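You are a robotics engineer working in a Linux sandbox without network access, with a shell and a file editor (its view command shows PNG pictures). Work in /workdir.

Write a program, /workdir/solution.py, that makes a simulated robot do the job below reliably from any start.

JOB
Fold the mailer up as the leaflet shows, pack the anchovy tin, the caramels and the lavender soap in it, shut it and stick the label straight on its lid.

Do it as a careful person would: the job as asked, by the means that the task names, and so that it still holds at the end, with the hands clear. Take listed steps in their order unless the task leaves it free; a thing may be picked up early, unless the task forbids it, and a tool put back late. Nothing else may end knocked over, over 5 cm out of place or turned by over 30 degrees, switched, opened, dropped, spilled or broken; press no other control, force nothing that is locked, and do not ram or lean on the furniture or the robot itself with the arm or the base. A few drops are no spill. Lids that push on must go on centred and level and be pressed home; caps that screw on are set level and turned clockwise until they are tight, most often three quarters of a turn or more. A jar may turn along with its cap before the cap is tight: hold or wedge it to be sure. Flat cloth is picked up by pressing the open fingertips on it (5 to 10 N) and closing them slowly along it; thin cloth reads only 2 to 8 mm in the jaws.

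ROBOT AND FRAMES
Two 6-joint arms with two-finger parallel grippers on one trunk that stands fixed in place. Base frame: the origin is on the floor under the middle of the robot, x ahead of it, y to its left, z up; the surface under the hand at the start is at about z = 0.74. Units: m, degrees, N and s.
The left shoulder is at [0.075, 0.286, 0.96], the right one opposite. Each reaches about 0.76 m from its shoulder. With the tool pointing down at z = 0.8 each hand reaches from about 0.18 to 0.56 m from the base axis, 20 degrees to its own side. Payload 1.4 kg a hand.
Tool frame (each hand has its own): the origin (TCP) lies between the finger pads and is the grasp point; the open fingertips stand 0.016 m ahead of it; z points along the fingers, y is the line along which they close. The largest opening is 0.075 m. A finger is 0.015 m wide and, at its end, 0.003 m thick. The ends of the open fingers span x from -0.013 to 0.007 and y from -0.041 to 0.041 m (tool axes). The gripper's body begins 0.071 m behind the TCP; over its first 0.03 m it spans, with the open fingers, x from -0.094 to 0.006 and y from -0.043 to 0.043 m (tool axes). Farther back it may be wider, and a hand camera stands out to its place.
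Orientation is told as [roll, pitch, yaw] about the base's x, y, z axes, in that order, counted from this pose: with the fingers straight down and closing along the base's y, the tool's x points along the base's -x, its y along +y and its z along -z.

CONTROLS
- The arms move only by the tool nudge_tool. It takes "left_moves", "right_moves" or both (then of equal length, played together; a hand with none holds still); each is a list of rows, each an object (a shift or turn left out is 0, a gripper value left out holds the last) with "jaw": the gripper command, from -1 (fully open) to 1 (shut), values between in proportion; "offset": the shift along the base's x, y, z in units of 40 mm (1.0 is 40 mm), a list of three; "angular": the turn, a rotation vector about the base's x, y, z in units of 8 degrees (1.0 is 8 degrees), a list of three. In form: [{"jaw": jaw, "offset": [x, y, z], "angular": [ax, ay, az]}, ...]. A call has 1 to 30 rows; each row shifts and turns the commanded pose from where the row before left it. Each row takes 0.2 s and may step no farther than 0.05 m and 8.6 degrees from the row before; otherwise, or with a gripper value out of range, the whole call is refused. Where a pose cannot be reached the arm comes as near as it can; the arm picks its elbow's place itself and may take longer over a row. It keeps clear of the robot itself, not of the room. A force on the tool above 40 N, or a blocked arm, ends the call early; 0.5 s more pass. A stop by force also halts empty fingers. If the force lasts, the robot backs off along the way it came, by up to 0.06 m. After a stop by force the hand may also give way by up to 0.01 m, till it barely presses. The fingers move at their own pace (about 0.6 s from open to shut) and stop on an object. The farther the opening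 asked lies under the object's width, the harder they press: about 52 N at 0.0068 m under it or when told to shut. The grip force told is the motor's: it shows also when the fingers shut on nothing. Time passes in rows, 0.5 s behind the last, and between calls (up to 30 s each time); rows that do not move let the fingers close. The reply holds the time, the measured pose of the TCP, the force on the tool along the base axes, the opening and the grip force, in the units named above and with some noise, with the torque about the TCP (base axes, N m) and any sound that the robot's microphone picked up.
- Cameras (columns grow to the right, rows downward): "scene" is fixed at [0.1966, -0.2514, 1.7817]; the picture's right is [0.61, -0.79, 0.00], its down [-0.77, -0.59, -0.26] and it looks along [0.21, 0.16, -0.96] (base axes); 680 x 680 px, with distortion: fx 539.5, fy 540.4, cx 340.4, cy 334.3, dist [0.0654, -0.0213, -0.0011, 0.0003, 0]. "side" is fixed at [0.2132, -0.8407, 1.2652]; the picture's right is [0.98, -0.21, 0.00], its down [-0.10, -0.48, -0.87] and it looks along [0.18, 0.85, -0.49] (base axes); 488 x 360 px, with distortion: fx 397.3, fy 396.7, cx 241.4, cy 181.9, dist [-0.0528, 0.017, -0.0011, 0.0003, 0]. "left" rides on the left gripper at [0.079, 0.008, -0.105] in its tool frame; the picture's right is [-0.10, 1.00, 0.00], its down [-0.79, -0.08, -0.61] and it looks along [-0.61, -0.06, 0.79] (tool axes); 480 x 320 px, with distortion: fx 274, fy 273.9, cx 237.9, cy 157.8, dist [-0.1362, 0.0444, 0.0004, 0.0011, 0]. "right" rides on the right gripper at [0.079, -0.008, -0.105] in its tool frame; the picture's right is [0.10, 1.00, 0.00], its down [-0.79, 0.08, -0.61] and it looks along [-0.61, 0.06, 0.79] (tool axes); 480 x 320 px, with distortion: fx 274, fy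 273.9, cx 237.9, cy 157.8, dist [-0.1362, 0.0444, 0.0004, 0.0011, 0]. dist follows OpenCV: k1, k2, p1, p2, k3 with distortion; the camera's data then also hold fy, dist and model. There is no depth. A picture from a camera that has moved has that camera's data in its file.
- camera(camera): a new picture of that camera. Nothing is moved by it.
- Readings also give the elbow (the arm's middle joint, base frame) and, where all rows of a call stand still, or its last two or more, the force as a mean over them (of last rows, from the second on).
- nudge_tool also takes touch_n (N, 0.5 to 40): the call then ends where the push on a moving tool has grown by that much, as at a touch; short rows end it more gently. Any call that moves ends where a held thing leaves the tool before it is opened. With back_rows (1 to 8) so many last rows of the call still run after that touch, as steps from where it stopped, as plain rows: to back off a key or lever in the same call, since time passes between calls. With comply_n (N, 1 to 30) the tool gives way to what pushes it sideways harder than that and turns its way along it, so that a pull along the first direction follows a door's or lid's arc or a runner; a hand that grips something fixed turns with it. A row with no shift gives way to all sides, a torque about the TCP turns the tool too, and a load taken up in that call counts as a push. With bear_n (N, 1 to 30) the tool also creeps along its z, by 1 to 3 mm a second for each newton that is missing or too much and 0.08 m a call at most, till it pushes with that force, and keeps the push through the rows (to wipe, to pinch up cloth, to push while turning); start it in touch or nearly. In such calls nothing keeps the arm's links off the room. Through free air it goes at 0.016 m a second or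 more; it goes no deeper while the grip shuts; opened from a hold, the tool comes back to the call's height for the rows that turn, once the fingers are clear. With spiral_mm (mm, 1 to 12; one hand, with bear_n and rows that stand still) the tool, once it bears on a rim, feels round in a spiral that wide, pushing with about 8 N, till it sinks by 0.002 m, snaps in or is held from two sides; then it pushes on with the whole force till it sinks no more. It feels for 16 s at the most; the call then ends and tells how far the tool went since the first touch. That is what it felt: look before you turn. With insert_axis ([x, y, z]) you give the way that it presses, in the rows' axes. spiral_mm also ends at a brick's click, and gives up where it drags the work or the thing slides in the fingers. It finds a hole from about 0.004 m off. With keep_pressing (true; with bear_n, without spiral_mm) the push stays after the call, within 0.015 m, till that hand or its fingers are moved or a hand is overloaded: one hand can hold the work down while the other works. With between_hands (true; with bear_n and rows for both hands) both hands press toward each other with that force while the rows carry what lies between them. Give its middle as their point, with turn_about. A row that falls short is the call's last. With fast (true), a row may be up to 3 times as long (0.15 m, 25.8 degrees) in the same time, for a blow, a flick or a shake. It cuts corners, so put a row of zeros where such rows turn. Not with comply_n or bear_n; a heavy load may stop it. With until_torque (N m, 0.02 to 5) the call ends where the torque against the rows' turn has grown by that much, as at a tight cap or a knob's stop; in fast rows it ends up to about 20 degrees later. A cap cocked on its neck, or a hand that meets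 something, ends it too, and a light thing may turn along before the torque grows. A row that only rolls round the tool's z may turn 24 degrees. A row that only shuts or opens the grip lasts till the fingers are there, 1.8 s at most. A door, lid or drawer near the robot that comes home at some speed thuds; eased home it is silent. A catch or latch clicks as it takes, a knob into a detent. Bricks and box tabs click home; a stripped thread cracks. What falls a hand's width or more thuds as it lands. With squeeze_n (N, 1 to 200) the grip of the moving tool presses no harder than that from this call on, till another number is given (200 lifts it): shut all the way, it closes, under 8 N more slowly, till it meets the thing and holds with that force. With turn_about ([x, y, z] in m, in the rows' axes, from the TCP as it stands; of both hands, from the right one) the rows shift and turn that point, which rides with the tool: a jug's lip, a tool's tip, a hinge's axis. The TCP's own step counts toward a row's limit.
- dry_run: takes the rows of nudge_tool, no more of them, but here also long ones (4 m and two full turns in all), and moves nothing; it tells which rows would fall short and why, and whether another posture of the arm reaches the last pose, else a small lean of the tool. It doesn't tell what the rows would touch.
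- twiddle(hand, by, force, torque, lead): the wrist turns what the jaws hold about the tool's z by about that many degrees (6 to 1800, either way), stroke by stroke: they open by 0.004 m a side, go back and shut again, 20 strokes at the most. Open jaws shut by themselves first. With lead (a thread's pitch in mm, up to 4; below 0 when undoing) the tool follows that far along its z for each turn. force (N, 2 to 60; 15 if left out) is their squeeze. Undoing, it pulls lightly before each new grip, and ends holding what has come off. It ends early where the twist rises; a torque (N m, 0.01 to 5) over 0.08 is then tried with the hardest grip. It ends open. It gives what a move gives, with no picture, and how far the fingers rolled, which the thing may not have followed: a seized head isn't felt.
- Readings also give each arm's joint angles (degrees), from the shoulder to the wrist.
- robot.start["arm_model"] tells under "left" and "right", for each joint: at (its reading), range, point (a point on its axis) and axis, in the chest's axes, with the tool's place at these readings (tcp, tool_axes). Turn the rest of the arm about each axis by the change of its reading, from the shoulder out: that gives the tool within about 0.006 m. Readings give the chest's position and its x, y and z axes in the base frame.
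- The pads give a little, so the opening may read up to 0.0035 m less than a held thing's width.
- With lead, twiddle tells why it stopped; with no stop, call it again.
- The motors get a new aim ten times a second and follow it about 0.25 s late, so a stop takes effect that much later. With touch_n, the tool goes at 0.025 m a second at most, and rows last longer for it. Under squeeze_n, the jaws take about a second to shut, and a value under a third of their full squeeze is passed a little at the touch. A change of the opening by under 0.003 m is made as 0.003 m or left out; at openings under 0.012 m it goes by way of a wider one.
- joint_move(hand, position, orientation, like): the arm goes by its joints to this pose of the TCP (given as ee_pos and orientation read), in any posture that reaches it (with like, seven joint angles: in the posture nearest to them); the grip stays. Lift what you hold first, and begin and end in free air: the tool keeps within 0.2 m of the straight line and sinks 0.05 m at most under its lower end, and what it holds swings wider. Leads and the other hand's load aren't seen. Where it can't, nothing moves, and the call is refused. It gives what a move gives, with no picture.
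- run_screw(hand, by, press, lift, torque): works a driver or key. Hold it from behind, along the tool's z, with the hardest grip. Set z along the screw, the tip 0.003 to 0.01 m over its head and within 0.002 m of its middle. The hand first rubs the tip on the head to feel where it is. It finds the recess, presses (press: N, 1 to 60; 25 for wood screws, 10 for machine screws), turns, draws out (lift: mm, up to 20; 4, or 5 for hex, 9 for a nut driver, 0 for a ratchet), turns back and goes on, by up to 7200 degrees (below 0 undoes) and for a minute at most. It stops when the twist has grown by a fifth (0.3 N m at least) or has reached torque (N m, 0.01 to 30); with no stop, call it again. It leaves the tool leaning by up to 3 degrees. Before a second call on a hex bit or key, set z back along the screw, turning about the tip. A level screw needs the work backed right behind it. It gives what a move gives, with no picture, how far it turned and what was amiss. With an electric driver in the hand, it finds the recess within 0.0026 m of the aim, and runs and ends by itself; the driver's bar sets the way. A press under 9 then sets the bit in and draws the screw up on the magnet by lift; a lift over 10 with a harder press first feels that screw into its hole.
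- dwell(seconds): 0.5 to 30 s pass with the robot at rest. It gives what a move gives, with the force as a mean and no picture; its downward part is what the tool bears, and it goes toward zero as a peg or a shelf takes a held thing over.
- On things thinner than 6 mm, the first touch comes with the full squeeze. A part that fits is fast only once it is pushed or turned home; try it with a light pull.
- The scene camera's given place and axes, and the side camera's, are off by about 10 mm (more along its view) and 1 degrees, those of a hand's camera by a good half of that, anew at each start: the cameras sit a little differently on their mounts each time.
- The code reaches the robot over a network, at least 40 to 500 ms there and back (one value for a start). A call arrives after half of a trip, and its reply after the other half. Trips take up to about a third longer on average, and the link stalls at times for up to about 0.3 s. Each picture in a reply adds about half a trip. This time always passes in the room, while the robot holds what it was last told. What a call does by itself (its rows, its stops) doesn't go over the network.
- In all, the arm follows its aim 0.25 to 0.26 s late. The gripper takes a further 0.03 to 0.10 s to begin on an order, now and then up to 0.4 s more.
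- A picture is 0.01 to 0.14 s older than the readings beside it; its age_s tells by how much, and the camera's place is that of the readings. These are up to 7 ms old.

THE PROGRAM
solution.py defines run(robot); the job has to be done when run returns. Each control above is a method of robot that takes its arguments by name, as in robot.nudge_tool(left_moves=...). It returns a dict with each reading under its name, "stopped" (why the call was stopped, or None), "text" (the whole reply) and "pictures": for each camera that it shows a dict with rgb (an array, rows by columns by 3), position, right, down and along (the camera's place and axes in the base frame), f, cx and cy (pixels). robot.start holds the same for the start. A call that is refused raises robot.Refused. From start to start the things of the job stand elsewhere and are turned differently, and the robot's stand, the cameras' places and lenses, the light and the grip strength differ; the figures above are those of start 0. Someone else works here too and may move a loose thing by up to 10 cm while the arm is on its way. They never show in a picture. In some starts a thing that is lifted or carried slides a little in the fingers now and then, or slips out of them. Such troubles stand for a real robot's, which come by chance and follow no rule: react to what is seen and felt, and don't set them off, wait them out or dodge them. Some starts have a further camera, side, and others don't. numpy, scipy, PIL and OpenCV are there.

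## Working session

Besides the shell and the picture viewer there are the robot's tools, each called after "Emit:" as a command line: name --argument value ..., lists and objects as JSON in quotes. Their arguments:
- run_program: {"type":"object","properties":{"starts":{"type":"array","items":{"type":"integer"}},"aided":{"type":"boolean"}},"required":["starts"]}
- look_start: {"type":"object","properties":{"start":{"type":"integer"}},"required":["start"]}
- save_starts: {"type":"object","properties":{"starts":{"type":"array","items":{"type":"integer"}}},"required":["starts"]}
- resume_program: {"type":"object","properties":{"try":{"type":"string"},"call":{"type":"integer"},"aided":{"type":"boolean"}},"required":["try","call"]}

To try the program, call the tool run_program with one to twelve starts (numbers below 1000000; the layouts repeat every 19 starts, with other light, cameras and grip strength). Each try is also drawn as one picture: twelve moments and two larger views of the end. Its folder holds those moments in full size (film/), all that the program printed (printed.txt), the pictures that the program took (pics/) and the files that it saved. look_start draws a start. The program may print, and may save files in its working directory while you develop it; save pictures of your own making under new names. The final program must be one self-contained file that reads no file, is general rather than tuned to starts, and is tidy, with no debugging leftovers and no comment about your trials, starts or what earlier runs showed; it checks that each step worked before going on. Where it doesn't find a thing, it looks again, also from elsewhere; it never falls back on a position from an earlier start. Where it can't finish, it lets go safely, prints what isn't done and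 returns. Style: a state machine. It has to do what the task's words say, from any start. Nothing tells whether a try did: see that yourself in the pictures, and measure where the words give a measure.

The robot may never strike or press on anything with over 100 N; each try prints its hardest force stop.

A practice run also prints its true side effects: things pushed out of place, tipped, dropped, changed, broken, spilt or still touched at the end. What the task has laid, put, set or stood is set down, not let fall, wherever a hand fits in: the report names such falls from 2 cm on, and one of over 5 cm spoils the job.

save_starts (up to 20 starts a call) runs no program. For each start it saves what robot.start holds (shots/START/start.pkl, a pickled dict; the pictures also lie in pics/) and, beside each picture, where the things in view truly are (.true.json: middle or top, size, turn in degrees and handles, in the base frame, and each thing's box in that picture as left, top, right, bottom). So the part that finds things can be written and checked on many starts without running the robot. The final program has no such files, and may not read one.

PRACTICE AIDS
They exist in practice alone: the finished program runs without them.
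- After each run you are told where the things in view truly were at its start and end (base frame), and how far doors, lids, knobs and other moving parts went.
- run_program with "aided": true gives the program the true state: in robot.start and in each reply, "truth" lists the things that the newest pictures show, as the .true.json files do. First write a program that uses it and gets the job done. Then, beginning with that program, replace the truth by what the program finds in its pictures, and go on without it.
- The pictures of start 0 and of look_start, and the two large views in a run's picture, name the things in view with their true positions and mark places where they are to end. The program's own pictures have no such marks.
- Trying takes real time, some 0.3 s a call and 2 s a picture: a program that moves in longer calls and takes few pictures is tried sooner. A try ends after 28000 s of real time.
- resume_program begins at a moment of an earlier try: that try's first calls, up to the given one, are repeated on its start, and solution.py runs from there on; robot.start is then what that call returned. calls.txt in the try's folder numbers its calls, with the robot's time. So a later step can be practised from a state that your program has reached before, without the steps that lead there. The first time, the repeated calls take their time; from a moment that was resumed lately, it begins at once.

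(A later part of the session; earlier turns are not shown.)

```bash
cd /workdir; cat src/c_room.py src/f_pack.py; cat dev/full.sh dev/res.sh dev/rig2.py dev/brief.sh dev/b1.sh
```

```text
# ---------------------------------------------------------------- keeping clear

def arm_balls():
    """Balls that cover an arm: link, place, radius and which way the ball goes with the jaws."""
    balls = [(0, x, 0, 0.007, 0.05, 0) for x in (-0.2, -0.165, -0.125, -0.085, -0.045)]
    balls += [(0, -0.25, 0, -0.044, 0.066, 0), (1, -0.036, 0, 0.027, 0.047, 0), (1, 0.07, 0, -0.067, 0.031, 0),
              (1, 0.103, 0, -0.069, 0.025, 0), (1, 0.045, 0, -0.03, 0.035, 0), (1, 0.03, 0, -0.04, 0.03, 0), (1, 0.04, 0, -0.074, 0.033, 0),
              (2, 0, 0, -0.03, 0.03, 0), (3, -0.044, 0, -0.14, 0.031, 0), (3, -0.044, 0, -0.11, 0.031, 0),
              (3, 0.088, 0, -0.115, 0.025, 0), (3, 0.04, 0, -0.125, 0.012, 0)]
    pairs = [(1, 0, 0.012, 0, 0.033, 0), (3, -0.1, 0.034, -0.099, 0.013, 0), (3, -0.085, 0.035, -0.105, 0.016, 0),
             (3, -0.044, 0.04, -0.1, 0.014, 0)]
    pairs += [(3, x, y, -0.086, 0.015, 0) for x in (-0.08, -0.056, -0.032, -0.009) for y in (0.01, 0.029)]
    for z, thick in ((-0.06, 0.024), (-0.045, 0.017), (-0.03, 0.011), (-0.018, 0.008), (-0.008, 0.006), (0.002, 0.0045), (0.01, 0.0035)):
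        r = max(thick / 2, 0.003)
        back = np.interp(z, [-0.058, -0.03, 0.016], [-0.094, -0.047, -0.005]) + 1.3 * r
        count = int((0.007 - back) / max(1.5 * r, 0.008)) + 2
        pairs += [(3, x, thick - r, z, r, 1) for x in np.linspace(0.007 - r, min(back, 0.007 - r), count)]
    return np.array(balls + pairs + [(k, x, -y, z, r, -j) for k, x, y, z, r, j in pairs])


BALLS = arm_balls()
RADII = BALLS[:, 4]


def balls_at(arm, q, opening, balls=BALLS):
    """The middles of an arm's balls; q and the opening may be stacks."""
    T, points, axes = arm.chain(q)
    pitch, top, roll = axes[..., 3, :], SIDE[arm.name] * axes[..., 4, :], -SIDE[arm.name] * axes[..., 5, :]
    fore = unit(points[..., 3, :] - points[..., 2, :])
    fore = fore * np.cos(0.24) + np.cross(pitch, fore) * np.sin(0.24)
    links = [np.stack([fore, pitch, np.cross(fore, pitch), points[..., 3, :]], -2),
             np.stack([top, pitch, np.cross(top, pitch), points[..., 3, :]], -2),
             np.stack([top, np.cross(roll, top), roll, points[..., 5, :]], -2), np.swapaxes(T[..., :3, :], -1, -2)]
    local = np.c_[balls[:, 1:4], np.ones(len(balls))]
    middles = np.empty(q.shape[:-1] + (len(balls), 3))
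    for k, link in enumerate(links):
        middles[..., balls[:, 0] == k, :] = local[balls[:, 0] == k] @ link
    return place(arm.foot(arm.errors), middles + balls[:, 5:6] * (np.asarray(opening)[..., None] / 2 * T[..., :3, 1])[..., None, :])


class Slab:
    """A convex outline with a thickness, standing on the x-y plane of a pose."""

    def __init__(self, pose, outline, thickness):
        outline = cv2.convexHull(np.float32(outline))[:, 0].astype(float)
        sides = unit(np.roll(outline, -1, 0) - outline)
        normals = np.c_[sides[:, 1], -sides[:, 0]]
        normals = np.vstack([normals, unit(normals + np.roll(normals, 1, 0))])
        planes = np.c_[normals, 0 * normals[:, 0], -(normals * np.vstack([outline, outline])).sum(1)]
        self.planes = np.vstack([[0, 0, 1, -thickness / 2], planes]) @ inverse(pose)
        self.half = thickness / 2

    def distance(self, points):
        """How far points lie outside the slab; below zero inside it."""
        off = self.planes[:, :3] @ points.reshape(-1, 3).T + self.planes[:, 3:]
        beside, above = off[1:].max(0), abs(off[0]) - self.half
        outside = np.hypot(np.maximum(beside, 0), np.maximum(above, 0))
        return (outside + np.minimum(np.maximum(beside, above), 0)).reshape(points.shape[:-1])


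def off_robot(arm, points):
    """How far points lie from the robot's trunk and shoulders, as told by the foot of an arm."""
    x, y, z = np.moveaxis(place(inverse(arm.foot(arm.errors)), points), -1, 0)
    ahead, above = x - 0.16, abs(z - 0.8275) - 0.0375
    trunk = np.hypot(np.maximum(ahead, 0), np.maximum(above, 0)) + np.minimum(np.maximum(ahead, above), 0)
    return np.minimum(trunk, np.sqrt((x - 0.065) ** 2 + (abs(y) - 0.3) ** 2 + np.maximum(z - 0.96, 0) ** 2) - 0.055)


def between(balls, radii, others, other_radii):
    """The least room between two sets of balls, or stacks of sets."""
    squares = (balls ** 2).sum(-1)[..., None] + (others ** 2).sum(-1)[..., None, :] - 2 * balls @ np.swapaxes(others, -1, -2)
    return (np.sqrt(np.maximum(squares, 0)) - radii[:, None] - other_radii).min((-1, -2))


class Router:
    """Finds ways for one arm between slabs, the table, the robot and the other arm."""

    def __init__(self, hands, hand, slabs, opening, load=None):
        self.arm, self.slabs, self.opening, self.load = hands[hand], slabs, opening, load
        other = hands[OTHER[hand]]
        self.other = balls_at(other, other.posture(other.goal), other.opening)

    def room(self, poses):
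        """The least room (m) that is left at each pose."""
        poses = np.asarray(poses)
        q = self.arm.posture(poses)
        balls, radii = balls_at(self.arm, q, self.opening), RADII
        rooms = [self.arm.slack(q), (off_robot(self.arm, balls) - radii).min(-1) - 0.008,
                 between(balls, radii, self.other, radii) - 0.008,
                 (balls[..., 2] - radii + np.where(BALLS[:, 5] == 0, -0.004, 0.03)).min(-1) - TABLE]
        if self.load is not None:
            balls, radii = np.concatenate([balls, place(poses, self.load)], -2), np.r_[radii, [0.009] * len(self.load)]
        return np.min(rooms + [(slab.distance(balls) - radii).min(-1) for slab in self.slabs], 0)

    def route(self, goal, margin=0.02):
        """Poses that lead to the goal."""
        start, s = self.arm.goal, SIDE[self.arm.name]
        first, last = self.room([start, goal])
        if last < -0.01:
            raise Trouble(f"the {self.arm.name} hand has no room at {np.round(goal[:3, 3], 3)}")
        ends = np.array([np.r_[place(T, TIP), attitude(T[:3, :3])] for T in (start, goal)])
        home = np.array([0.3, s * 0.28, TABLE + 0.14, 0, 12, 0])
        ways = [[], [np.r_[home[:3], ends[1, 3:]]], [np.r_[home[:3], ends[0, 3:]]], [home], list(ends + [0, 0, 0.05, 0, 0, 0])]
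        chance = np.random.default_rng(0)
        for k in range(200):
            count = 1 if k < 70 else 2
            middles = [ends[0] + (ends[1] - ends[0]) * (j + chance.uniform(0.1, 0.9)) / count for j in range(count)]
            ways.append([m + [-0.02, s * 0.04, 0.04, 0, 5, 0] + chance.normal(0, [0.05, 0.08, 0.04, 30, 12, 12]) for m in middles])
        best, most = None, -0.025
        for way in ways:
            poses = [tip_at(v[:3], aim(*v[3:])) for v in way] + [goal]
            path = np.array([T for A, B in zip([start] + poses, poses) for T in line(A, B, 0.022, 8.0)])
            due = np.minimum(margin, np.minimum(*[room - 0.003 + 0.15 * length(place(path, TIP) - end[:3])
                                                  for room, end in zip((first, last), ends)]))
            spare = (self.room(path) - due).min()
            if spare > most and self.arm.slack(self.arm.posture(path)).min() > min(first, last, 0.002) - 0.002:
                best, most = poses, spare
            if most >= -0.001:
                break
        if best is None:
            raise Trouble(f"the {self.arm.name} hand finds no way to {np.round(goal[:3, 3], 3)}")
        return best


# ---------------------------------------------------------------- the goods

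GRASP = tip_at([-0.003, 0, 0.006], aim(0, 28, 0))  # the tool in the frame of a thing that it holds


def rim(name):
    """Points round a good, in its own frame."""
    corners = rectangle(*GOODS[name]["size"][:2])
    return np.c_[np.vstack([corners, (corners + np.roll(corners, 1, 0)) / 2]), [0.009] * 8]


class Packer(Folder):
    """The moves that carry the goods."""

    def __init__(self, hands):
        super().__init__(hands)
        self.carried, self.origin, self.stowed, self.huddled = None, None, {}, False

    def find_good(self, name, stirred=0.002):
        self.take_views()
        if not self.locate(name, stirred):
            self.seek([name])

    def near_good(self, name, tool, jaw=OPEN):
        """Travel to a pose in a good's frame, and make sure there that it has stayed."""
        hand, aimed = GOODS[name]["hand"], self.sight.pose(name) @ tool
        self.travel(hand, aimed, 0.09, jaw)
        self.take_views([hand, "scene"])
        if not self.locate(name, 0.002) or length((self.sight.pose(name) @ tool - aimed)[:3, 3]) > 0.015:
            raise Moved(f"the {name} has moved")

    def grasps(self, name, poses):
        """For poses of a good, the better of the two ways to take it, in its own frame, and the room that this leaves."""
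        router, ways = self.router(GOODS[name]["hand"], OPEN, but=[name]), np.array([GRASP, frame(R=rz(180)) @ GRASP])
        rooms = np.array([np.minimum(router.room(poses @ way), router.room(poses @ shifted(way, 0.07 * UP))) for way in ways])
        return ways[rooms.argmax(0)], rooms.max(0)

    def places(self, name, turned=False):
        """Places on the table where a good could lie and be taken, and how much room it would have on a straight way there."""
        here, s = self.sight.pose(name), SIDE[GOODS[name]["hand"]]
        spots = plane(0.2, 0.6, 0.0, 0.64, TABLE, 0.025).reshape(-1, 3) * [1, s, 1]
        spots = spots[np.all([spots @ normal > offset + 0.06 for normal, offset in self.edges + [(AHEAD, 0.1)]], 0)]
        outward = np.degrees(np.arctan2(spots[:, 1] - s * 0.3, spots[:, 0] - 0.06))
        poses = np.array([frame(spot, rz(yaw) if turned else here[:3, :3]) for spot, yaw in zip(spots, outward)])
        slabs = self.solids(name) + [Slab(self.box @ T, PANELS[panel][3], CARD) for panel, T in self.panels().items()]
        points = np.linspace(place(here, rim(name)), place(poses, rim(name)), 12)
        rooms = np.min([np.minimum(slab.distance(points), slab.distance(points - 0.008 * UP)).min(-1) for slab in slabs], 0)
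        fit = (rooms[-1] > 0.03) & (self.grasps(name, poses)[1] > 0.018)
        return poses[fit], rooms[1:, fit].min(0) - min(rooms[0, 0] - 0.002, 0.008)

    def drag(self, name, to):
        """Slide a good along the table, with the fingertips pressed on its top."""
        hand, top = GOODS[name]["hand"], GOODS[name]["size"][2] * UP
        here, router = self.sight.pose(name), self.router(hand, SHUT, but=[name])
        outward = np.degrees(np.arctan2(here[1, 3] - SIDE[hand] * 0.3, here[0, 3] - 0.06))
        axes = [rz(outward + yaw) @ aim(roll, lean, 0) for roll in (0, 70, -70) for yaw in (0, -25, 25, -70, 70) for lean in (25, 35, 12, 48, 0, -15)]
        points = np.vstack([np.linspace(here[:3, 3], to, 6), here[:3, 3] + 0.05 * UP, to + 0.03 * UP]) + top
        R = max(axes, key=lambda R: min(0.02, router.room([tip_at(p, R) for p in points]).min()))
        self.near_good(name, inverse(here) @ tip_at(here[:3, 3] + top + 0.025 * UP, R), SHUT if name in self.stowed else OPEN)
        start = self.sight.pose(name)[:3, 3]
        self.hands.go(hand, tip_at(start + top + 0.01 * UP, R), step=0.006, jaw=SHUT, rest=3, squeeze_n=200)
        self.hands.go(hand, tip_at(start + top, R), step=0.004, push=-4 * UP, rest=1)
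        self.take_along([hand], np.array([frame(shift) for shift in np.linspace(0, to - start, int(length(to - start) / 0.01) + 3)]))
        self.trace("dragged", hand)
        self.lift_off([hand])
        self.sight.suppose(name, frame(to, here[:3, :3]), 0.004, 10)
        self.rise(hand, 0.09)
        self.hands.grip(hand, OPEN)
        self.find_good(name)

    def fetch(self, name):
        """Draw a good to where it can be taken, if it can't be where it lies."""
        for _ in range(3):
            here = self.sight.pose(name)
            if self.grasps(name, here[None])[1][0] > 0.008:
                return
            poses, room = self.places(name)
            self.expect(len(poses), f"there is no place to take the {name} from")
            self.drag(name, poses[(length(poses[:, :3, 3] - here[:3, 3]) - 30 * np.minimum(room, 0)).argmin(), :3, 3])

    def holding(self, name):
        return abs(self.hands[GOODS[name]["hand"]].opening - GOODS[name]["size"][1]) < 0.008

    def pick(self, name):
        hand = GOODS[name]["hand"]
        self.fetch(name)
        grasp = self.grasps(name, self.sight.pose(name)[None])[0][0]
        self.near_good(name, shifted(grasp, 0.035 * UP))
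        tool = self.sight.pose(name) @ grasp
        self.hands.go(hand, shifted(tool, 0.022 * UP), tool, step=0.008, rest=1, free=True)
        self.hands.settle(hand)
        self.hands.grip(hand, SHUT, squeeze_n=14)
        self.carried, self.origin = name, self.sight.pose(name)
        self.trace(f"gripped {self.hands[hand].opening}", hand)
        self.expect(self.holding(name), f"the {name} isn't in the jaws")
        del self.sight.heights[name]
        self.loads[hand], self.hands.carrying = place(inverse(GRASP), rim(name) * [0.85, 0.75, 1]), True

    def put(self, name, pose, height, lean=0.0, aside=0.0):
        """Carry a good at a height and set it down; with a lean, its one long edge comes first."""
        hand, width = GOODS[name]["hand"], GOODS[name]["size"][1]
        tool = pose @ frame(UP * width / 2 * np.sin(np.radians(abs(lean))), rx(lean)) @ GRASP
        self.travel(hand, shifted(tool, aside * pose[:3, 1] + 0.026 * UP), height)
        self.expect(self.holding(name), f"the {name} has slipped out")
        self.hands.settle(hand, 0.002, 2)
        self.hands.go(hand, shifted(tool, aside * pose[:3, 1] + 0.008 * UP), shifted(tool, 0.005 * UP), step=0.004)
        self.hands.go(hand, tool, step=0.003, push=-1.5 * UP, rest=1)
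        self.trace(f"set {self.hands[hand].opening}", hand)
        self.release(hand, width + 0.005)
        self.hands.go(hand, shifted(tool, pose[:3, :3] @ rx(lean) @ (0.025 * UP)), step=0.007)
        self.sight.suppose(name, pose, 0.004, 4)
        self.rise(hand, 0.09)

    def release(self, hand, opening):
        self.hands.carrying = False
        self.loads.pop(hand, None)
        self.hands.grip(hand, jaws_at(min(opening, 0.075)), squeeze_n=200)

    def clear_away(self, name, busy):
        """Move a good away from some points: slide it if there is a free way, else carry it."""
        self.find_good(name)
        for turned in (False, True):
            poses, room = self.places(name, turned)
            apart = length(poses[:, None, :2, 3] - busy[:, :2]).min(1, initial=1.0)
            worth = np.minimum(apart, 0.2) - 0.15 * length(poses[:, :3, 3] - self.sight.pose(name)[:3, 3])
            free = (room > 0) & (apart > 0.11)
            if not turned and free.any():
                return self.drag(name, poses[np.where(free, worth, -1).argmax(), :3, 3])
        self.expect(len(poses), f"there is no place to put the {name} aside")
        self.pick(name)
        self.put(name, poses[worth.argmax()], 0.035)

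    @staticmethod
    def bed(name):
        return frame([0.004, GOODS[name]["bed"], CARD])

    def inside(self, name):
        return name in self.sight.heights and (abs(place(inverse(self.box) @ self.sight.pose(name), rim(name))[:, :2]) < [0.064, 0.096]).all()

    def pack(self, name):
        hand = GOODS[name]["hand"]
        if hand not in self.loads:
            self.find_good(name)
        if not self.inside(name):
            if hand not in self.loads:
                self.pick(name)
            self.approach(hand, self.bed(name) @ shifted(GRASP, 0.085 * UP), 0.095)
            self.put(name, self.box @ self.bed(name), 0.0, GOODS[name]["lean"], GOODS[name]["aside"])
            self.find_good(name, 0.004)
        self.expect(self.inside(name), f"the {name} doesn't lie in the mailer")
        self.stow(name)

    def stow(self, name):
        self.stowed[name] = inverse(self.box) @ self.sight.pose(name)
        del self.sight.heights[name]

    def huddle(self):
        """Draw the goods off the sides and the front, where the wings and the tuck flap have to go down."""
        for name, local in self.stowed.items():
            self.sight.suppose(name, self.box @ local)
        try:
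            for name in [*GOODS, *GOODS]:
                self.take_views()
                seen = self.locate(name, 0.005)
                edges = place(inverse(self.box) @ self.sight.pose(name), rim(name))[:, :2]
                low, high = edges.min(0), edges.max(0)
                if seen and (low[0] < -0.051 or max(-low[1], high[1]) > 0.079):
                    shift = np.maximum([-0.046, -0.073] - low, 0) + np.minimum([0.06, 0.073] - high, 0)
                    self.drag(name, self.sight.pose(name)[:3, 3] + self.box[:3, :2] @ shift)
                    self.park(GOODS[name]["hand"])
        finally:
            for name in GOODS:
                self.stow(name)
        self.huddled = True
#!/bin/bash
cat > /workdir/solution.py <<EOF
import sys; sys.path.insert(0,'/workdir/dev')
from rig2 import *
def run(robot):
    w,spy=begin(robot); drive(w,'surveying',mishaps=8,tries=4)
EOF
cat /workdir/solution.py
#!/bin/bash
# res.sh RUN_start CALL "drive args"
cat > /workdir/solution.py <<EOT
import sys; sys.path.insert(0,'/workdir/dev')
from rig2 import *
def run(robot):
    w,spy=begin(robot,'$1',$2); drive(w,$3)
EOT
cat /workdir/solution.py
"""Harness for the vision-driven program: tracing against truth, snapshots, look logs."""
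from devrun import *
from sol import *
import time,copy,traceback
cv2.setNumThreads(1)
NAMES={'mailer front wall':'front','mailer back wall':'back','mailer lid':'lid','mailer tuck flap':'tuck'}
for h in HANDS:
    NAMES.update({f'mailer {h} front ear':f'{h} front ear',f'mailer {h} back ear':f'{h} back ear',f'mailer {h} lid wing':f'{h} wing',f'mailer {h} outer wall':f'{h} outer',f'mailer {h} wall top':f'{h} top',f'mailer {h} inner wall':f'{h} inner'})
AB={n:(''.join(w[0] for w in n.split()).upper()) for n in CREASES}
def true_pose(spy,n):
    t=spy.truth.get('label' if n=='feeder' else n)
    return t and on_table(*t['centre'][:2],t['yaw']+90*(n in('mailer','feeder','label')))
def _trace(self,text,hand=None,tip=TIP):
    spy=getattr(self.hands,'robot',None)
    if spy is None: return
    s=''
    if hand:
        a=self.hands[hand];I=inverse(self.box)
        s=f" {hand[0]} {place(I@a.pose,tip)*1e3} miss {(place(I@a.goal,tip)-place(I@a.pose,tip))*1e3} felt {I[:3,:3]@a.felt()}"
    print(f"  [{spy.n}] {text}{s}")
Worker.trace=_trace
_view=Sight.view
def view(self,camera,picture=None):
    v=_view(self,camera,picture);spy=self.hands.robot;v.n=getattr(spy,'n',0)
    if hasattr(spy,'fresh'): v.fresh=set(spy.fresh)
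    return v
Sight.view=view
_locate=Worker.locate
def locate(self,thing,stirred=0.0,slack={},anywhere=False):
    spy=self.hands.robot
    if spy is None: return _locate(self,thing,stirred,slack,anywhere)
    rec=(thing,stirred,slack,self.sight.state.copy(),self.sight.doubt.astype(np.float32),dict(self.sight.heights),self.sight.root,dict(self.angles),[v.n for v in self.views])
    for v in self.views:
        if v.n not in spy.views:
            w=copy.copy(v);w.rgb=cv2.imencode('.png',np.clip(v.rgb*150,0,255).astype(np.uint8))[1];w.hidden=cv2.imencode('.png',v.hidden.astype(np.uint8))[1];w.shades={};spy.views[v.n]=1;pickle.dump(('view',v.n,w),spy.looks)
    t0=time.time();ok=_locate(self,thing,stirred,slack,anywhere);fresh=set().union(*[v.fresh for v in self.views]);pickle.dump(('look',spy.n,rec,spy.truth,fresh),spy.looks);spy.looks.flush()
    s=f"  [{spy.n}] SEE {thing} {'' if ok else 'UNSEEN'}"
    if thing in self.sight.heights:
        P=self.sight.pose(thing);T=true_pose(spy,thing) if thing!='feeder' or not getattr(self,'peeled',0) else None;s+=' %.0f %.0f y%.1f'%(*P[:2,3]*1e3,heading(P))
        if T is not None: s+=' err %.0f %.0f %.1f'%(*(P-T)[:2,3]*1e3,wrap(heading(P)-heading(T),180 if thing in GOODS else 360))
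    if thing=='mailer':
        tr={NAMES[n]:t['now'] for n,t in spy.truth.items() if n in NAMES and n in fresh};last=spy.__dict__.setdefault('lastA',{})
        for c,a in self.angles.items():
            if abs(a-last.get(c,0))>2 or (c in tr and abs(a-tr[c])>4): s+=f" {AB[c]}={a:.0f}"+(f"({tr[c]:.0f})" if c in tr else '');last[c]=a
    print(s,'%.1fs'%(time.time()-t0));return ok
Worker.locate=locate
def top():
    return getattr(S,'Job',Worker)
def begin(robot,run=None,n=0):
    spy=Spy(robot,n);spy.views={};spy.looks=open('looks.pkl','wb');pickle.dump(('start',robot.start),spy.looks);sys.stdout=open('trace.txt','w',buffering=1)
    if run is None: w=top()(Hands(spy))
    else:
        w,tr=restore(run,n);w.__class__=top();w.hands.robot=spy;spy.truth={**tr,**spy.truth};w.views=[]
        if 'rolled' in w.__dict__: w.square=set();w.locked=set();[w.lock(h) for h in w.__dict__.pop('rolled')]
        for k,v in top()(w.hands).__dict__.items(): w.__dict__.setdefault(k,v)
        if isinstance(w.stowed,set): w.stowed={n:w.bed(n) for n in w.stowed}
    return w,spy
def keep(w):
    v=w.views;w.views=[];st=w.__dict__.pop('step',None);snap((w,w.hands.robot.truth),w.hands);w.views=v;w.step=st
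def drive(w,state='choosing',until=None,most=99,mishaps=3,tries=3):
    """Run the state machine; stop before a step whose name holds `until`."""
    spy=w.hands.robot;n=0;n0=spy.n;t0=time.time()
    try:
        while state:
            if state=='choosing' and spy.n>n0: keep(w)
            if state=='recovering' and w.mishaps>=mishaps or state=='arranging' and w.attempts[w.step.name]>tries: break
            if state=='arranging':
                n+=1
                if n>most or until and until in w.step.name: break
            if hasattr(w,'advance'): state=w.advance(state)
            else: state=getattr(w,state)()
    except Exception: traceback.print_exc(file=sys.stdout)
    finally: print('END',state,spy.n,'%.0fs'%(time.time()-t0),time.strftime('%H:%M'),spy.angles(),'|',spy.box());finish(spy)
_init=Trouble.__init__
def _ti(s,*a): _init(s,*a);print('  !!',*a,[f.name for f in traceback.extract_stack()][-6:-1])
Trouble.__init__=_ti
def finish(spy):
    import resource
    print('cpu %.0fs mem %dMB'%(time.process_time(),resource.getrusage(0).ru_maxrss/1024));sys.stdout.flush();sys.stdout=sys.__stdout__
# one line a step: the step, calls, what was measured afterwards
for d in /workdir/runs/$1*; do echo "## $(basename $d)"; f=$d/trace.txt; [ -f $f ] || f=$d/printed.txt
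python - $f <<'P'
import sys,re
out=[];cur=None
for l in open(sys.argv[1]):
    l=l.strip();m=re.match(r'\[(\d+)\] (.*)',l);t=m[2] if m else l
    if t.startswith('=='):
        w=re.sub(r'np.float64\((\d+)\.\d+\)',r'\1',t[3:]);w=re.sub(r" the|'|,\)|\)",'',w);cur=[f'{m[1]} {w}',{},[]];out.append(cur);continue
    if cur is None: cur=['survey',{},[]];out.append(cur)
    if t.startswith('SEE mailer'):
        for k,v in re.findall(r' ([A-Z]+)=(\S+)',t): cur[1][k]=v
        if 'UNSEEN' in t and 'UNSEEN' not in cur[2]: cur[2].append('UNSEEN')
    elif t.startswith('room ') and int(t.split()[2])<3: cur[2].append(t)
    elif t.startswith(('!!','STOPPED','to ','clearing','>>','Not done','END','The mailer','Traceback')) or 'Error' in t: cur[2].append(t[:110])
for c in out: print(c[0],'|',' '.join(f'{k}={v}' for k,v in c[1].items()),'|','; '.join(c[2][:7]+c[2][7:][-1:]))
P
done
# b1.sh RUN start.. : brief of single starts, from a step on (env FROM)
r=$1; shift; for s in "$@"; do bash /workdir/dev/brief.sh ${r}_start$s 2>&1 | awk -v s="## ${r}_start$s" '/^## /{p=($0==s)} p' | sed -E "s/stopped in row [0-9]+ //g; s/the commanded pose is[^;]*//g; s/'//g; s/STOPPED [^!]*!!/!!/g; s/out of reach, approached as far as the arm can/short/g" | awk -v f="${FROM:-survey}" 'NR==1||p||index($0,f){print; if(NR>1)p=1}' | cut -c1-${W:-330}; done
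```

```bash
cd /workdir; cat src/a_motion.py; cat dev/ed.py
```

```text
import re
from collections import Counter, namedtuple
from contextlib import suppress
from types import SimpleNamespace

import numpy as np
import cv2
from scipy.spatial.transform import Rotation

HANDS = ("left", "right")
SIDE = {"left": 1.0, "right": -1.0}
OTHER = {"left": "right", "right": "left"}
TABLE = 0.74
OPEN, SHUT = -1.0, 1.0


class Trouble(Exception):
    """A step that could not be done."""


class Overload(Trouble):
    """The robot has stopped a move that pushed too hard."""


# ---------------------------------------------------------------- geometry

def length(v):
    return np.linalg.norm(v, axis=-1)


def unit(v):
    v = np.asarray(v, float)
    return v / length(v)[..., None]


def turn(v):
    """Rotation matrix of a rotation vector."""
    return cv2.Rodrigues(np.asarray(v, float))[0]


def rx(degrees):
    return turn([np.radians(degrees), 0, 0])


def ry(degrees):
    return turn([0, np.radians(degrees), 0])


def rz(degrees):
    return turn([0, 0, np.radians(degrees)])


def frame(p=(0, 0, 0), R=np.eye(3)):
    T = np.eye(4)
    T[:3, :3] = R
    T[:3, 3] = p
    return T


def inverse(T):
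    return frame(-T[:3, :3].T @ T[:3, 3], T[:3, :3].T)


def place(T, points):
    """Points as moved by a pose, or by each of a stack of poses."""
    shift = T[..., :3, 3] if T.ndim == 2 or np.ndim(points) == 1 else T[..., None, :3, 3]
    return np.asarray(points, float) @ np.swapaxes(T[..., :3, :3], -1, -2) + shift


def gap(A, B):
    """Shift and rotation vector that lead from pose B to pose A."""
    R = A[:3, :3] @ B[:3, :3].T
    axis = np.array([R[2, 1] - R[1, 2], R[0, 2] - R[2, 0], R[1, 0] - R[0, 1]]) / 2
    sine = np.sqrt(axis @ axis)
    angle = np.arctan2(sine, (np.trace(R) - 1) / 2)
    if angle > 3.0:
        return np.r_[A[:3, 3] - B[:3, 3], Rotation.from_matrix(R).as_rotvec()]
    return np.r_[A[:3, 3] - B[:3, 3], axis * (angle / sine if sine > 1e-9 else 1.0)]


def moved(T, step):
    return frame(T[:3, 3] + step[:3], turn(step[3:]) @ T[:3, :3])


def shifted(T, shift):
    return frame(T[:3, 3] + shift, T[:3, :3])


def wrap(degrees, period=360.0):
    return (degrees + period / 2) % period - period / 2


def heading(T):
    return np.degrees(np.arctan2(T[1, 0], T[0, 0]))


def on_table(x, y, yaw):
    return frame([x, y, TABLE], rz(yaw))


DOWN = np.diag([-1.0, 1.0, -1.0])
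TIP = np.array([0.001, 0.0, 0.016])


def aim(yaw=0.0, ahead=0.0, leftward=0.0):
    """Tool axes: fingers down, turned by yaw, then swung so that they point ahead and to the left."""
    return turn(np.radians([leftward, -ahead, 0])) @ rz(yaw) @ DOWN


def tip_at(point, R, tip=TIP):
    """The tool pose that puts a point of the tool, by default its tip, on a point."""
    return frame(np.asarray(point, float) - R @ tip, R)


def attitude(R):
    """The angles of aim that give these tool axes."""
    axis = np.cross([0, 0, -1.0], R[:, 2])
    sine = np.linalg.norm(axis)
    swing = axis * (np.arctan2(sine, -R[2, 2]) / sine if sine > 1e-9 else 1.0)
    return np.array([heading(turn(-swing) @ R @ DOWN), -np.degrees(swing[1]), np.degrees(swing[0])])


def line(A, B, step=0.03, swing=5.0):
    """Poses from A to B with the tip on a straight line; the wrist never turns round the back."""
    a, b = place(A, TIP), place(B, TIP)
    first, change = attitude(A[:3, :3]), attitude(B[:3, :3]) - attitude(A[:3, :3])
    n = int(max(1, np.ceil(np.linalg.norm(b - a) / step), np.ceil(np.linalg.norm(change * [0.7, 1, 1]) / swing)))
    return [tip_at(a + (b - a) * k / n, aim(*(first + change * k / n))) for k in range(1, n + 1)]


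# ---------------------------------------------------------------- arms

JOINTS = [0, 1, 3, 4, 5, 6]
WRIST = np.array([-0.044, 0.0, -0.1663, 1.0])  # where the last two axes meet, in the tool's frame
FRICTION = np.radians([0.35, 1.35, 1.15, 0.85, 0.8, 0.85])
SAG = np.radians([0.0, 0.0, 0.3, -0.1, 0.0, 0.0])
STIFFNESS = np.array([80.0, 80, 80, 10, 10, 10])
WRIST_SAG = np.radians([0, 0, 0, 1.0, 1.5, 0])
# Errors of an arm: joint zeros, gear ratios, give under weight, backlash, foot, camera mount.
ERROR_SIZES = np.r_[[0.03] * 6, [0.012] * 6, [0, 0.002, 0.003, 0.01, 0.01, 0], [0.002] * 6,
                    [0.003] * 3, [0.006] * 3, [0.005] * 3, [0.01] * 3] + 1e-9


class Arm:
    """Kinematics of one arm, its calibration, and the state of its command."""

    contact = TIP
    adrift = False
    leash = 0.049  # an arm that trails its command by much more than this, and its give under the push, counts as blocked

    def __init__(self, name, start):
        model, chest = start["arm_model"][name], np.array(start["chest position"])
        self.name = name
        self.zero = np.radians(model["at"])[JOINTS]
        self.limits = np.radians(model["range"])[JOINTS]
        self.points = np.array(model["point"])[JOINTS] + chest
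        self.axes = np.array([unit(model["axis"][j]) for j in JOINTS])
        self.lines = np.stack([np.c_[self.points, np.ones(6)], np.c_[self.axes, np.zeros(6)]], -1)
        self.twists = np.zeros((6, 4, 4))
        self.twists[:, :3, :3] = np.cross(self.axes[:, None], -np.eye(3))
        self.twists[:, :3, 3] = np.cross(self.points, self.axes)
        self.tool = frame(model["tcp"] + chest, Rotation.from_matrix(np.transpose(model["tool_axes"])).as_matrix())
        self.middle = np.radians([30, 35, 85, 55, 90, 0])
        self.errors = np.zeros(len(ERROR_SIZES))
        self.lead = np.c_[-SAG, FRICTION]
        self.doubt = np.tile(np.eye(2) * np.radians(0.4) ** 2, (6, 1, 1))
        self.read(start)
        self.restart()

    def chain(self, q):
        """The tool's pose, and a point and the direction of each joint's axis; q may be a stack."""
        angles = (q - self.zero)[..., None, None]
        turns = np.eye(4) + np.sin(angles) * self.twists + (1 - np.cos(angles)) * (self.twists @ self.twists)
        for j in range(1, 6):
            turns[..., j, :, :] = turns[..., j - 1, :, :] @ turns[..., j, :, :]
        lines = turns @ self.lines
        return turns[..., 5, :, :] @ self.tool, lines[..., :3, 0], lines[..., :3, 1]

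    def posture(self, T):
        """The joints, elbow up, for a stack of poses; beyond its reach the elbow comes out below zero."""
        T = inverse(self.foot(self.errors)) @ T
        s, z = SIDE[self.name], T[..., :3, 2]
        wrist = T[..., :3, :] @ WRIST - [0.06, s * 0.3, 0.96]
        swing = np.arctan2(wrist[..., 1], wrist[..., 0])
        ahead = np.stack([np.cos(swing), np.sin(swing), 0 * swing], -1)
        across = np.stack([-np.sin(swing), np.cos(swing), 0 * swing], -1)
        pitch = np.arctan2(-z[..., 2], (z * ahead).sum(-1))
        out = (wrist * ahead).sum(-1) - 0.02 - 0.074 * np.cos(pitch)
        up = wrist[..., 2] + 0.074 * np.sin(pitch)
        upper, fore, kink = 0.264, np.hypot(0.245, 0.06), np.arctan2(0.06, 0.245)
        cosine = (out ** 2 + up ** 2 - upper ** 2 - fore ** 2) / (2 * upper * fore)
        bend = np.arccos(np.clip(cosine, -1, 1))
        shoulder = np.arctan2(out, up) - np.arctan2(fore * np.sin(bend), upper + fore * np.cos(bend))
        elbow = bend + kink - 3 * np.maximum(cosine - 1, 0)
        top = ahead * np.sin(pitch)[..., None] + np.cos(pitch)[..., None] * [0, 0, 1.0]
        roll = np.arctan2((T[..., :3, 1] * top).sum(-1), -(T[..., :3, 0] * top).sum(-1))
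        sway = np.arcsin(np.clip((z * across).sum(-1), -1, 1))
        return np.stack([-s * swing, shoulder, elbow, pitch - shoulder - elbow + np.pi / 2, np.pi / 2 + s * sway, -s * roll], -1)

    def jacobian(self, q):
        T, points, axes = self.chain(q)
        r = T[:3, 3] - points
        return T, np.vstack([(axes[:, [1, 2, 0]] * r[:, [2, 0, 1]] - axes[:, [2, 0, 1]] * r[:, [1, 2, 0]]).T, axes.T])

    def weight(self, q):
        """Rough torque of the arm's weight about each joint."""
        T, points, axes = self.chain(q)
        centres = np.vstack([points[0], (points[1:5] + points[2:6]) / 2, place(T, [-0.035, 0, -0.11])])
        masses = 9.81 * np.array([0, 1.4, 1.0, 0.45, 0.4, 0.7])
        moments = np.cumsum((centres * masses[:, None])[::-1], 0)[::-1] - points * np.cumsum(masses[::-1])[::-1, None]
        return axes[:, 1] * moments[:, 0] - axes[:, 0] * moments[:, 1]

    def joint_errors(self, errors, q, weight, play):
        return errors[:6] + errors[6:12] * (q - self.middle) + errors[12:18] * weight + errors[18:24] * play

    @staticmethod
    def foot(errors):
        return frame(errors[24:27], turn(errors[27:30]))

    def true_pose(self, errors, q, weight, play):
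        return self.foot(errors) @ self.chain(q + self.joint_errors(errors, q, weight, play))[0]

    def recalibrate(self, errors):
        """Take new errors; the arm stays where it is."""
        self.errors = errors
        self.goal = self.true_pose(errors, self.goal_q, self.weight(self.goal_q), 0)

    def solve(self, T):
        """Joint readings at which the tool truly has the pose T."""
        q, T = self.posture(T), inverse(self.foot(self.errors)) @ T
        if self.room(q) > -10:
            now, J = self.jacobian(q)
            q = q + np.linalg.solve(J.T @ J + 1e-6 * np.eye(6), J.T @ gap(T, now))
        return q - self.joint_errors(self.errors, q - self.errors[:6], self.weight(q), 0)

    def room(self, q):
        """Degrees left to the nearest joint limit, or to the stretched elbow."""
        return np.degrees(np.minimum(np.minimum(q - self.limits[:, 0], self.limits[:, 1] - q).min(-1), q[..., 2] - np.radians(20)))

    def slack(self, q):
        """Room (m) to the end of the reach and to the joints' limits, where a degree counts as 3 mm."""
        return np.minimum((self.room(q - self.errors[:6]) - 2.5) * 0.003, 0.516 * (1 - np.cos((q[..., 2] - 0.24) / 2)) - 0.008)

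    def read(self, reply):
        R = Rotation.from_euler("xyz", reply[self.name + "_orientation"], degrees=True).as_matrix() @ DOWN
        self.read_pose = frame(reply[self.name + "_ee_pos"], R)
        q = np.radians(reply[self.name + "_joint angles"])[JOINTS]
        T, J = self.jacobian(q)
        trust = np.array([10, 10, 10, 1, 1, 1.0])
        J = J * trust[:, None]
        self.q = q + np.linalg.solve(J.T @ J + np.eye(6), J.T @ (gap(self.read_pose, T) * trust))
        self.opening = reply[self.name + "_opening"]
        self.force = np.array(reply[self.name + "_ft_force"])

    @property
    def pose(self):
        return self.true_pose(self.errors, self.q, self.weight(self.q), self.play)

    @property
    def tip(self):
        return place(self.pose, TIP)

    def restart(self):
        """Take the command to stand where the arm is."""
        self.command, self.goal_q = self.read_pose.copy(), self.q.copy()
        self.play, self.push, self.before = np.zeros(6), np.zeros(3), self.q.copy()
        self.goal = self.pose

    def wanted(self):
        return self.goal_q - self.errors[18:24] * self.play

    def order(self):
        """The command that leads the joints by their friction, their sag and the push that is asked."""
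        q = self.wanted()
        lead = self.lead[:, 0] + self.play * self.lead[:, 1] - WRIST_SAG * self.weight(q)
        give = self.levers(q).T @ self.push / STIFFNESS
        shares = np.linspace(0, 1, 41)
        trails = length((lead + np.outer(shares, give)) @ self.jacobian(q)[1][:3].T)
        give *= shares[trails < self.leash + 0.0037 * length(self.push)].max(initial=0.0)
        return self.chain(np.clip(q + lead + give, self.limits[:, 0] + 0.04, self.limits[:, 1] - 0.04))[0]

    def levers(self, q):
        T, points, axes = self.chain(q)
        return np.cross(axes, place(T, self.contact) - points).T

    def felt(self):
        """The force with which the tip pushes, from how far the joints are held back."""
        levers = self.levers(self.q)
        torque = (self.wanted() - self.q) * STIFFNESS + levers.T @ self.push
        trust = 1 / (FRICTION * STIFFNESS)
        return np.linalg.lstsq(levers.T * trust[:, None], torque * trust, rcond=None)[0]

    def plan(self, path, push=None):
        """The commands for a path of true poses; push is one force to ramp to, or one for each pose."""
        push = np.zeros(3) if push is None else np.asarray(push, float)
        pushes = push if push.ndim == 2 else np.linspace(self.push, push, len(path) + 1)[1:]
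        joints, commands = [self.solve(T) for T in path], []
        if self.room(np.array(joints)).min() < min(1.5, self.room(self.goal_q) - 0.5):
            raise Trouble(f"the {self.name} hand can't reach {np.round(path[-1][:3, 3], 3)}")
        for T, q, self.push in zip(path, joints, pushes):
            self.play = np.clip(self.play + (q - self.goal_q) / np.radians(0.15), -1, 1)
            self.goal, self.goal_q = T, q
            commands.append(self.order())
        return commands

    def learn(self):
        """After a move in free air: refine by how much each joint has to be led."""
        miss, went = self.wanted() - self.q, self.q - self.before
        drift = np.radians(0.04 + 0.15 * min(1.0, np.abs(went).max() / 0.3)) ** 2
        for j in range(6):
            self.doubt[j] += np.eye(2) * drift
            sliding = went[j] * self.play[j] > np.radians(0.15)
            if abs(self.play[j]) > 0.9 and (sliding or miss[j] * self.play[j] > 0) and abs(miss[j]) < 0.05:
                row = np.array([1.0, self.play[j]])
                gain = self.doubt[j] @ row / (row @ self.doubt[j] @ row + np.radians(0.13) ** 2)
                self.lead[j] = np.clip(self.lead[j] + gain * miss[j], [-0.017, 0.0], [0.017, 0.044])
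                self.doubt[j] -= np.outer(gain, row @ self.doubt[j])

    def correct(self):
        """The command that takes up what the joints still lack."""
        miss = self.wanted() - self.q
        self.play = np.where(np.abs(miss) > np.radians([0.1, 0.15, 0.15, 0.25, 0.25, 0.4]), np.sign(miss), self.play)
        return self.order()

    def miss(self):
        return gap(self.goal, self.pose)


class Hands:
    """Moves both arms along paths of true tool poses."""

    carrying = False

    def __init__(self, robot):
        self.robot = robot
        self.arms = {h: Arm(h, robot.start) for h in HANDS}
        self.reply = robot.start
        self.heard = ""

    def __getitem__(self, hand):
        return self.arms[hand]

    def call(self, tool, **arguments):
        reply = getattr(self.robot, tool)(**arguments)
        self.heard += "".join(row for row in reply["text"].splitlines() if row.startswith("heard"))
        if "left_ee_pos" in reply:
            self.reply = reply
            for arm in self.arms.values():
                arm.read(reply)
        return reply

    def send(self, commands, jaws=None, free=False, **options):
        """Play lists of commands, one for each hand that moves; free says that they end in free air."""
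        count = max(len(c) for c in commands.values())
        commands = {h: [self[h].command] + c + c[-1:] * (count - len(c)) for h, c in commands.items()}
        jaws = {h: np.pad(np.atleast_1d(j), (0, count), "edge") for h, j in (jaws or {}).items() if j is not None}
        rows = []
        for k in range(count):
            steps = {h: gap(c[k + 1], c[k]) for h, c in commands.items()}
            parts = int(max(max(length(s[:3]) / 0.048, length(s[3:]) / 0.145) for s in steps.values())) + 1
            rows += [{h: (s / parts, {"jaw": float(jaws[h][k])} if h in jaws else {}) for h, s in steps.items()}] * parts
        for h in commands:
            self[h].before = self[h].q.copy()
        while rows:
            played = self.play(rows[:30], **options)
            if played is None:
                if max(length(gap(c[-1], self[h].command) * [1, 1, 1, 0.2, 0.2, 0.2]) for h, c in commands.items()) > 0.04:
                    raise Trouble("an arm fell short of its path")
                break
            rows = rows[played:]
        for h in commands:
            if free and not self[h].adrift:
                self[h].learn()

    def play(self, rows, **options):
        """Play rows, each a step and a jaw for the hands that move. Gives how many are done, or None if one fell short.

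        Card that springs from between the fingers stops the arms; they then take up their commands again.
        """
        reply = self.call("nudge_tool", **{h + "_moves": [{"offset": (row[h][0][:3] / 0.04).tolist(), **row[h][1],
                                                           "angular": (np.degrees(row[h][0][3:]) / 8).tolist()} for row in rows]
                                           for h in rows[0]}, **options)
        stop = reply["stopped"]
        short = re.search(r"(\w+) hand out of reach.*?row (\d+).*?short by ([\d.]+) m", reply["text"])
        last = re.search(r"row (\d+)", stop or "")
        played = int(last[1] if last else short[2] if short else len(rows))
        for h in rows[0]:
            for k, row in enumerate(rows[:played], 1):
                lost = float(short[3]) if short and short[1] == h and k == played else 0.0
                self[h].command = moved(self[h].command, row[h][0] * max(0.0, 1 - lost / (length(row[h][0][:3]) + 1e-9)))
        for h, arm in self.arms.items():
            arm.adrift |= bool(stop or short and h in rows[0])
        if stop and (self.carrying or "left the tool" not in stop):
            for h, arm in self.arms.items():
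                if f"({h} hand): the arm was blocked" in stop and length(arm.push) > 5:
                    arm.leash = max(arm.leash - 0.005, 0.03)
                arm.restart()
            raise (Overload if "passed its limit" in stop else Trouble)(stop)
        if stop:
            commands = {h: [arm.command] for h, arm in self.arms.items()}
            for arm in self.arms.values():
                arm.command = arm.read_pose.copy()
            self.send(commands)
        return None if short and not stop else played

    def ease(self, hand):
        """Take the lead out of the command: the hand stays where it is, and pushes no more."""
        arm, command = self[hand], self[hand].command
        arm.restart()
        arm.command = command
        self.send({hand: line(command, arm.order(), 0.015) + [arm.order()] * 2})

    def anchor(self, hand):
        """In free air: make sure that the command stands where it is thought to."""
        arm = self[hand]
        angles = Rotation.from_matrix(arm.command[:3, :3] @ DOWN).as_euler("xyz", degrees=True)
        try:
            self.call("joint_move", hand=hand, position=arm.command[:3, 3].tolist(), orientation=angles.tolist(),
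                      like=self.reply[hand + "_joint angles"])
            arm.adrift = False
        except self.robot.Refused:
            arm.adrift = True

    def follow(self, paths, jaws=None, rest=0, pushes=None, **options):
        commands = {h: self[h].plan(path, (pushes or {}).get(h)) for h, path in paths.items()}
        self.send({h: c + c[-1:] * rest for h, c in commands.items()}, jaws, **options)

    def go(self, hand, *poses, step=0.03, jaw=None, rest=0, push=None, **options):
        """Straight lines through the poses, slowly over the last stretch."""
        path = [self[hand].goal]
        for T in poses:
            path += line(path[-1], T, step)
        path[-1:] = line(path[-2], path[-1], 0.0101)
        self.follow({hand: path[1:]}, {hand: jaw}, rest, {hand: push}, **options)

    def press(self, hand, push, rows=3):
        """Stay, and push with this force."""
        self.follow({hand: [self[hand].goal] * rows}, pushes={hand: push})

    def settle(self, hand, within=0.0012, tries=3):
        """In free air: correct the command till the tip is where it should be."""
        arm = self[hand]
        for _ in range(tries):
            miss = arm.miss()
            if np.linalg.norm(miss[:3]) < within and np.linalg.norm(miss[3:]) < 0.015:
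                break
            self.send({hand: [arm.correct()] * 2}, free=True)

    def limber(self):
        """Rock all joints a little, to learn their friction."""
        middle = {h: np.clip(arm.goal_q, arm.limits[:, 0] + 0.12, arm.limits[:, 1] - 0.12) for h, arm in self.arms.items()}
        for sign in (1, -1, 1, -1):
            paths = {}
            for h, arm in self.arms.items():
                end = middle[h] + sign * np.radians([2, 2, -2, 2, 2, 2])
                paths[h] = [arm.true_pose(arm.errors, q, arm.weight(q), 0) for q in np.linspace(arm.goal_q, end, 5)[1:]]
            self.follow(paths, rest=1, free=True)

    def grip(self, hand, jaw, **options):
        self.send({hand: [self[hand].command] * 2}, {hand: jaw}, **options)

    def picture(self, camera):
        return self.call("camera", camera=camera)["pictures"][camera]
def sub(p,a,b):
    p='/workdir/src/'+p;s=open(p).read();assert s.count(a)==1,(p,s.count(a),a);open(p,'w').write(s.replace(a,b))
def cut(p,a,b,new):
    """replace from the start of a up to the start of b"""
    p='/workdir/src/'+p;s=open(p).read();assert s.count(a)==1,(p,s.count(a),a);i=s.index(a);j=s.index(b,i+1) if b else len(s);open(p,'w').write(s[:i]+new+s[j:])
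```

```bash
cd /workdir; W=420 bash dev/b1.sh 098 4 13; W=420 bash dev/b1.sh 098 1
```

```text
## 098_start4
survey | F=-0 | UNSEEN; to [345. 200.] 36 in 21; clearing anchovy tin; room l -12; >> left hand short: row 20 (row 20: the arm would meet the robots bo; >> left hand short: row 1 (row 1: the arm would meet the robots body; !! an arm fell short of its path [clear_away, drag, go, follow, send]; to [375. 190.] 44 in 10
305 crease front and back walls (right |  | !! (right hand): the arm was blocked (hand on something outside); 
343 crease front and back walls (right |  | !! (right hand): the arm was blocked (hand on something outside); ; END arranging 381 893s 17:34  | 375 190 742 y43 t0
## 098_start13
survey |  | to [380.  50.] 16 in 25; room r -14; !! the right hand has no room at [ 0.4 -0.   0.8] [arranging, arrange, slide, travel, route]; to [380.  50.] 16 in 25; room r -14; !! the right hand has no room at [ 0.4 -0.   0.8] [arranging, arrange, slide, travel, route]; to [380.  50.] 16 in 25; END arranging 116 459s 17:26  | 410 92 741 y126 t0
## 098_start1
survey |  | UNSEEN; to [340. 160.] 36 in 11; clearing anchovy tin
188 crease front and back walls (right | B=28(28) F=44(43) | to [370. 200.] 20 in 5; clearing caramels
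327 raise back wall (left, 105 | B=53(52) LW=5(6) | 
365 stand back wall up (left, 156 | B=86(86) L=2 LBE=-9(-9) RBE=-9 | 
410 stand front wall up (right, 158 | F=86(86) LFE=-9(-9) RFE=-9(-9) | 
453 fold right front ear in (right, front, 142 | F=81(81) RFE=86(84) L=0 B=83(81) LBE=-11(-10) RBE=-11(-9) | to [400. 210.] 16 in 3
537 fold left front ear in (left, front, 142 | B=70(70) LFE=87(85) LBE=-9(-9) RBE=-9(-9) | to [300. -90.] 0 in 25; clearing lavender soap
744 fold right back ear in (right, back, 142 | B=77(77) RBE=86 | 
788 fold left back ear in (left, back, 142 | RBE=83(83) LBE=83 L=-2 | to [370. 200.] -4 in 19
925 raise right side (right |  | !! (right hand): the arm was blocked (hand on something outside); 
975 raise right side (right | LBE=85(82) | !! (left hand): the force on the tool passed its limit at 40 N (the readings are from after t
1013 raise right side (right | RT=13(12) RI=14(13) RO=38(38) | 
1065 roll right side in (right, 8 | F=89(89) B=91(91) LW=1(-1) RBE=90(90) RI=90(88) L=1 LFE=76(72) LBE=69(67) RFE=90(90) RO=90(90) RT=90(92) RW=2(0) | >> heard: click, click; to [325. -50.] -16 in 14
1193 fold left front ear in (left, front, 158 | LFE=90(85) | 
1230 fold left back ear in (left, back, 158 | LFE=87(73) L=-1 LBE=95(91) LW=-2(-1) RW=0(0) | 
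1265 raise left side (left | LFE=87(73) LBE=93(91) LT=5(1) LI=5(16) LO=45(42) | 
1316 roll left side in (left, 8 | LT=90(94) LI=90(86) LFE=90(90) LBE=90(90) LO=90(90) | >> heard: click, click
1363 pack anchovy tin (anchovy tin | LI=90(86) | 
1399 pack caramels (caramels | LI=90(86) | to [335. 180.] 8 in 14
1508 pack lavender soap (lavender soap | LI=90(86) | 
1553 draw goods off walls ( | LI=90(86) | 
1581 fold right wing in (right, 155 | LI=90(86) LT=90(94) RW=95(93) | 
1625 fold left wing in (left, 155 | LW=98(92) LI=90(86) | to [370.  50.] -12 in 10
1719 crease tuck flap (105 | LW=93(92) L=1 T=58(58) | 
1753 shut lid (110 | L=91(91) T=88(88) RW=92(93) | STOPPED (right hand): the held thing left the tool; 
1785 stick label on (50, -15 |  | !! the mailer has moved [advance, working, stick_label, lay_label, approach]; to [375.  60.] 0 in 4; room r -2
1837 stick label on (50, -15 |  | !! the label isnt on the lid [drive, advance, working, stick_label, expect]
1893 stick label on (50, -15 |  | !! the label isnt on the lid [drive, advance, working, stick_label, expect]
1952 stick label on (50, -15 |  | !! the label isnt on the lid [drive, advance, working, stick_label, expect]; END arranging 2009 5031s 18:43 BW=91 FW=89 LBE=90? LFE=90? LIW=86 LLW=91 LOW=90 LWT=93 L=91 RBE=90? RFE=90? RI
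```

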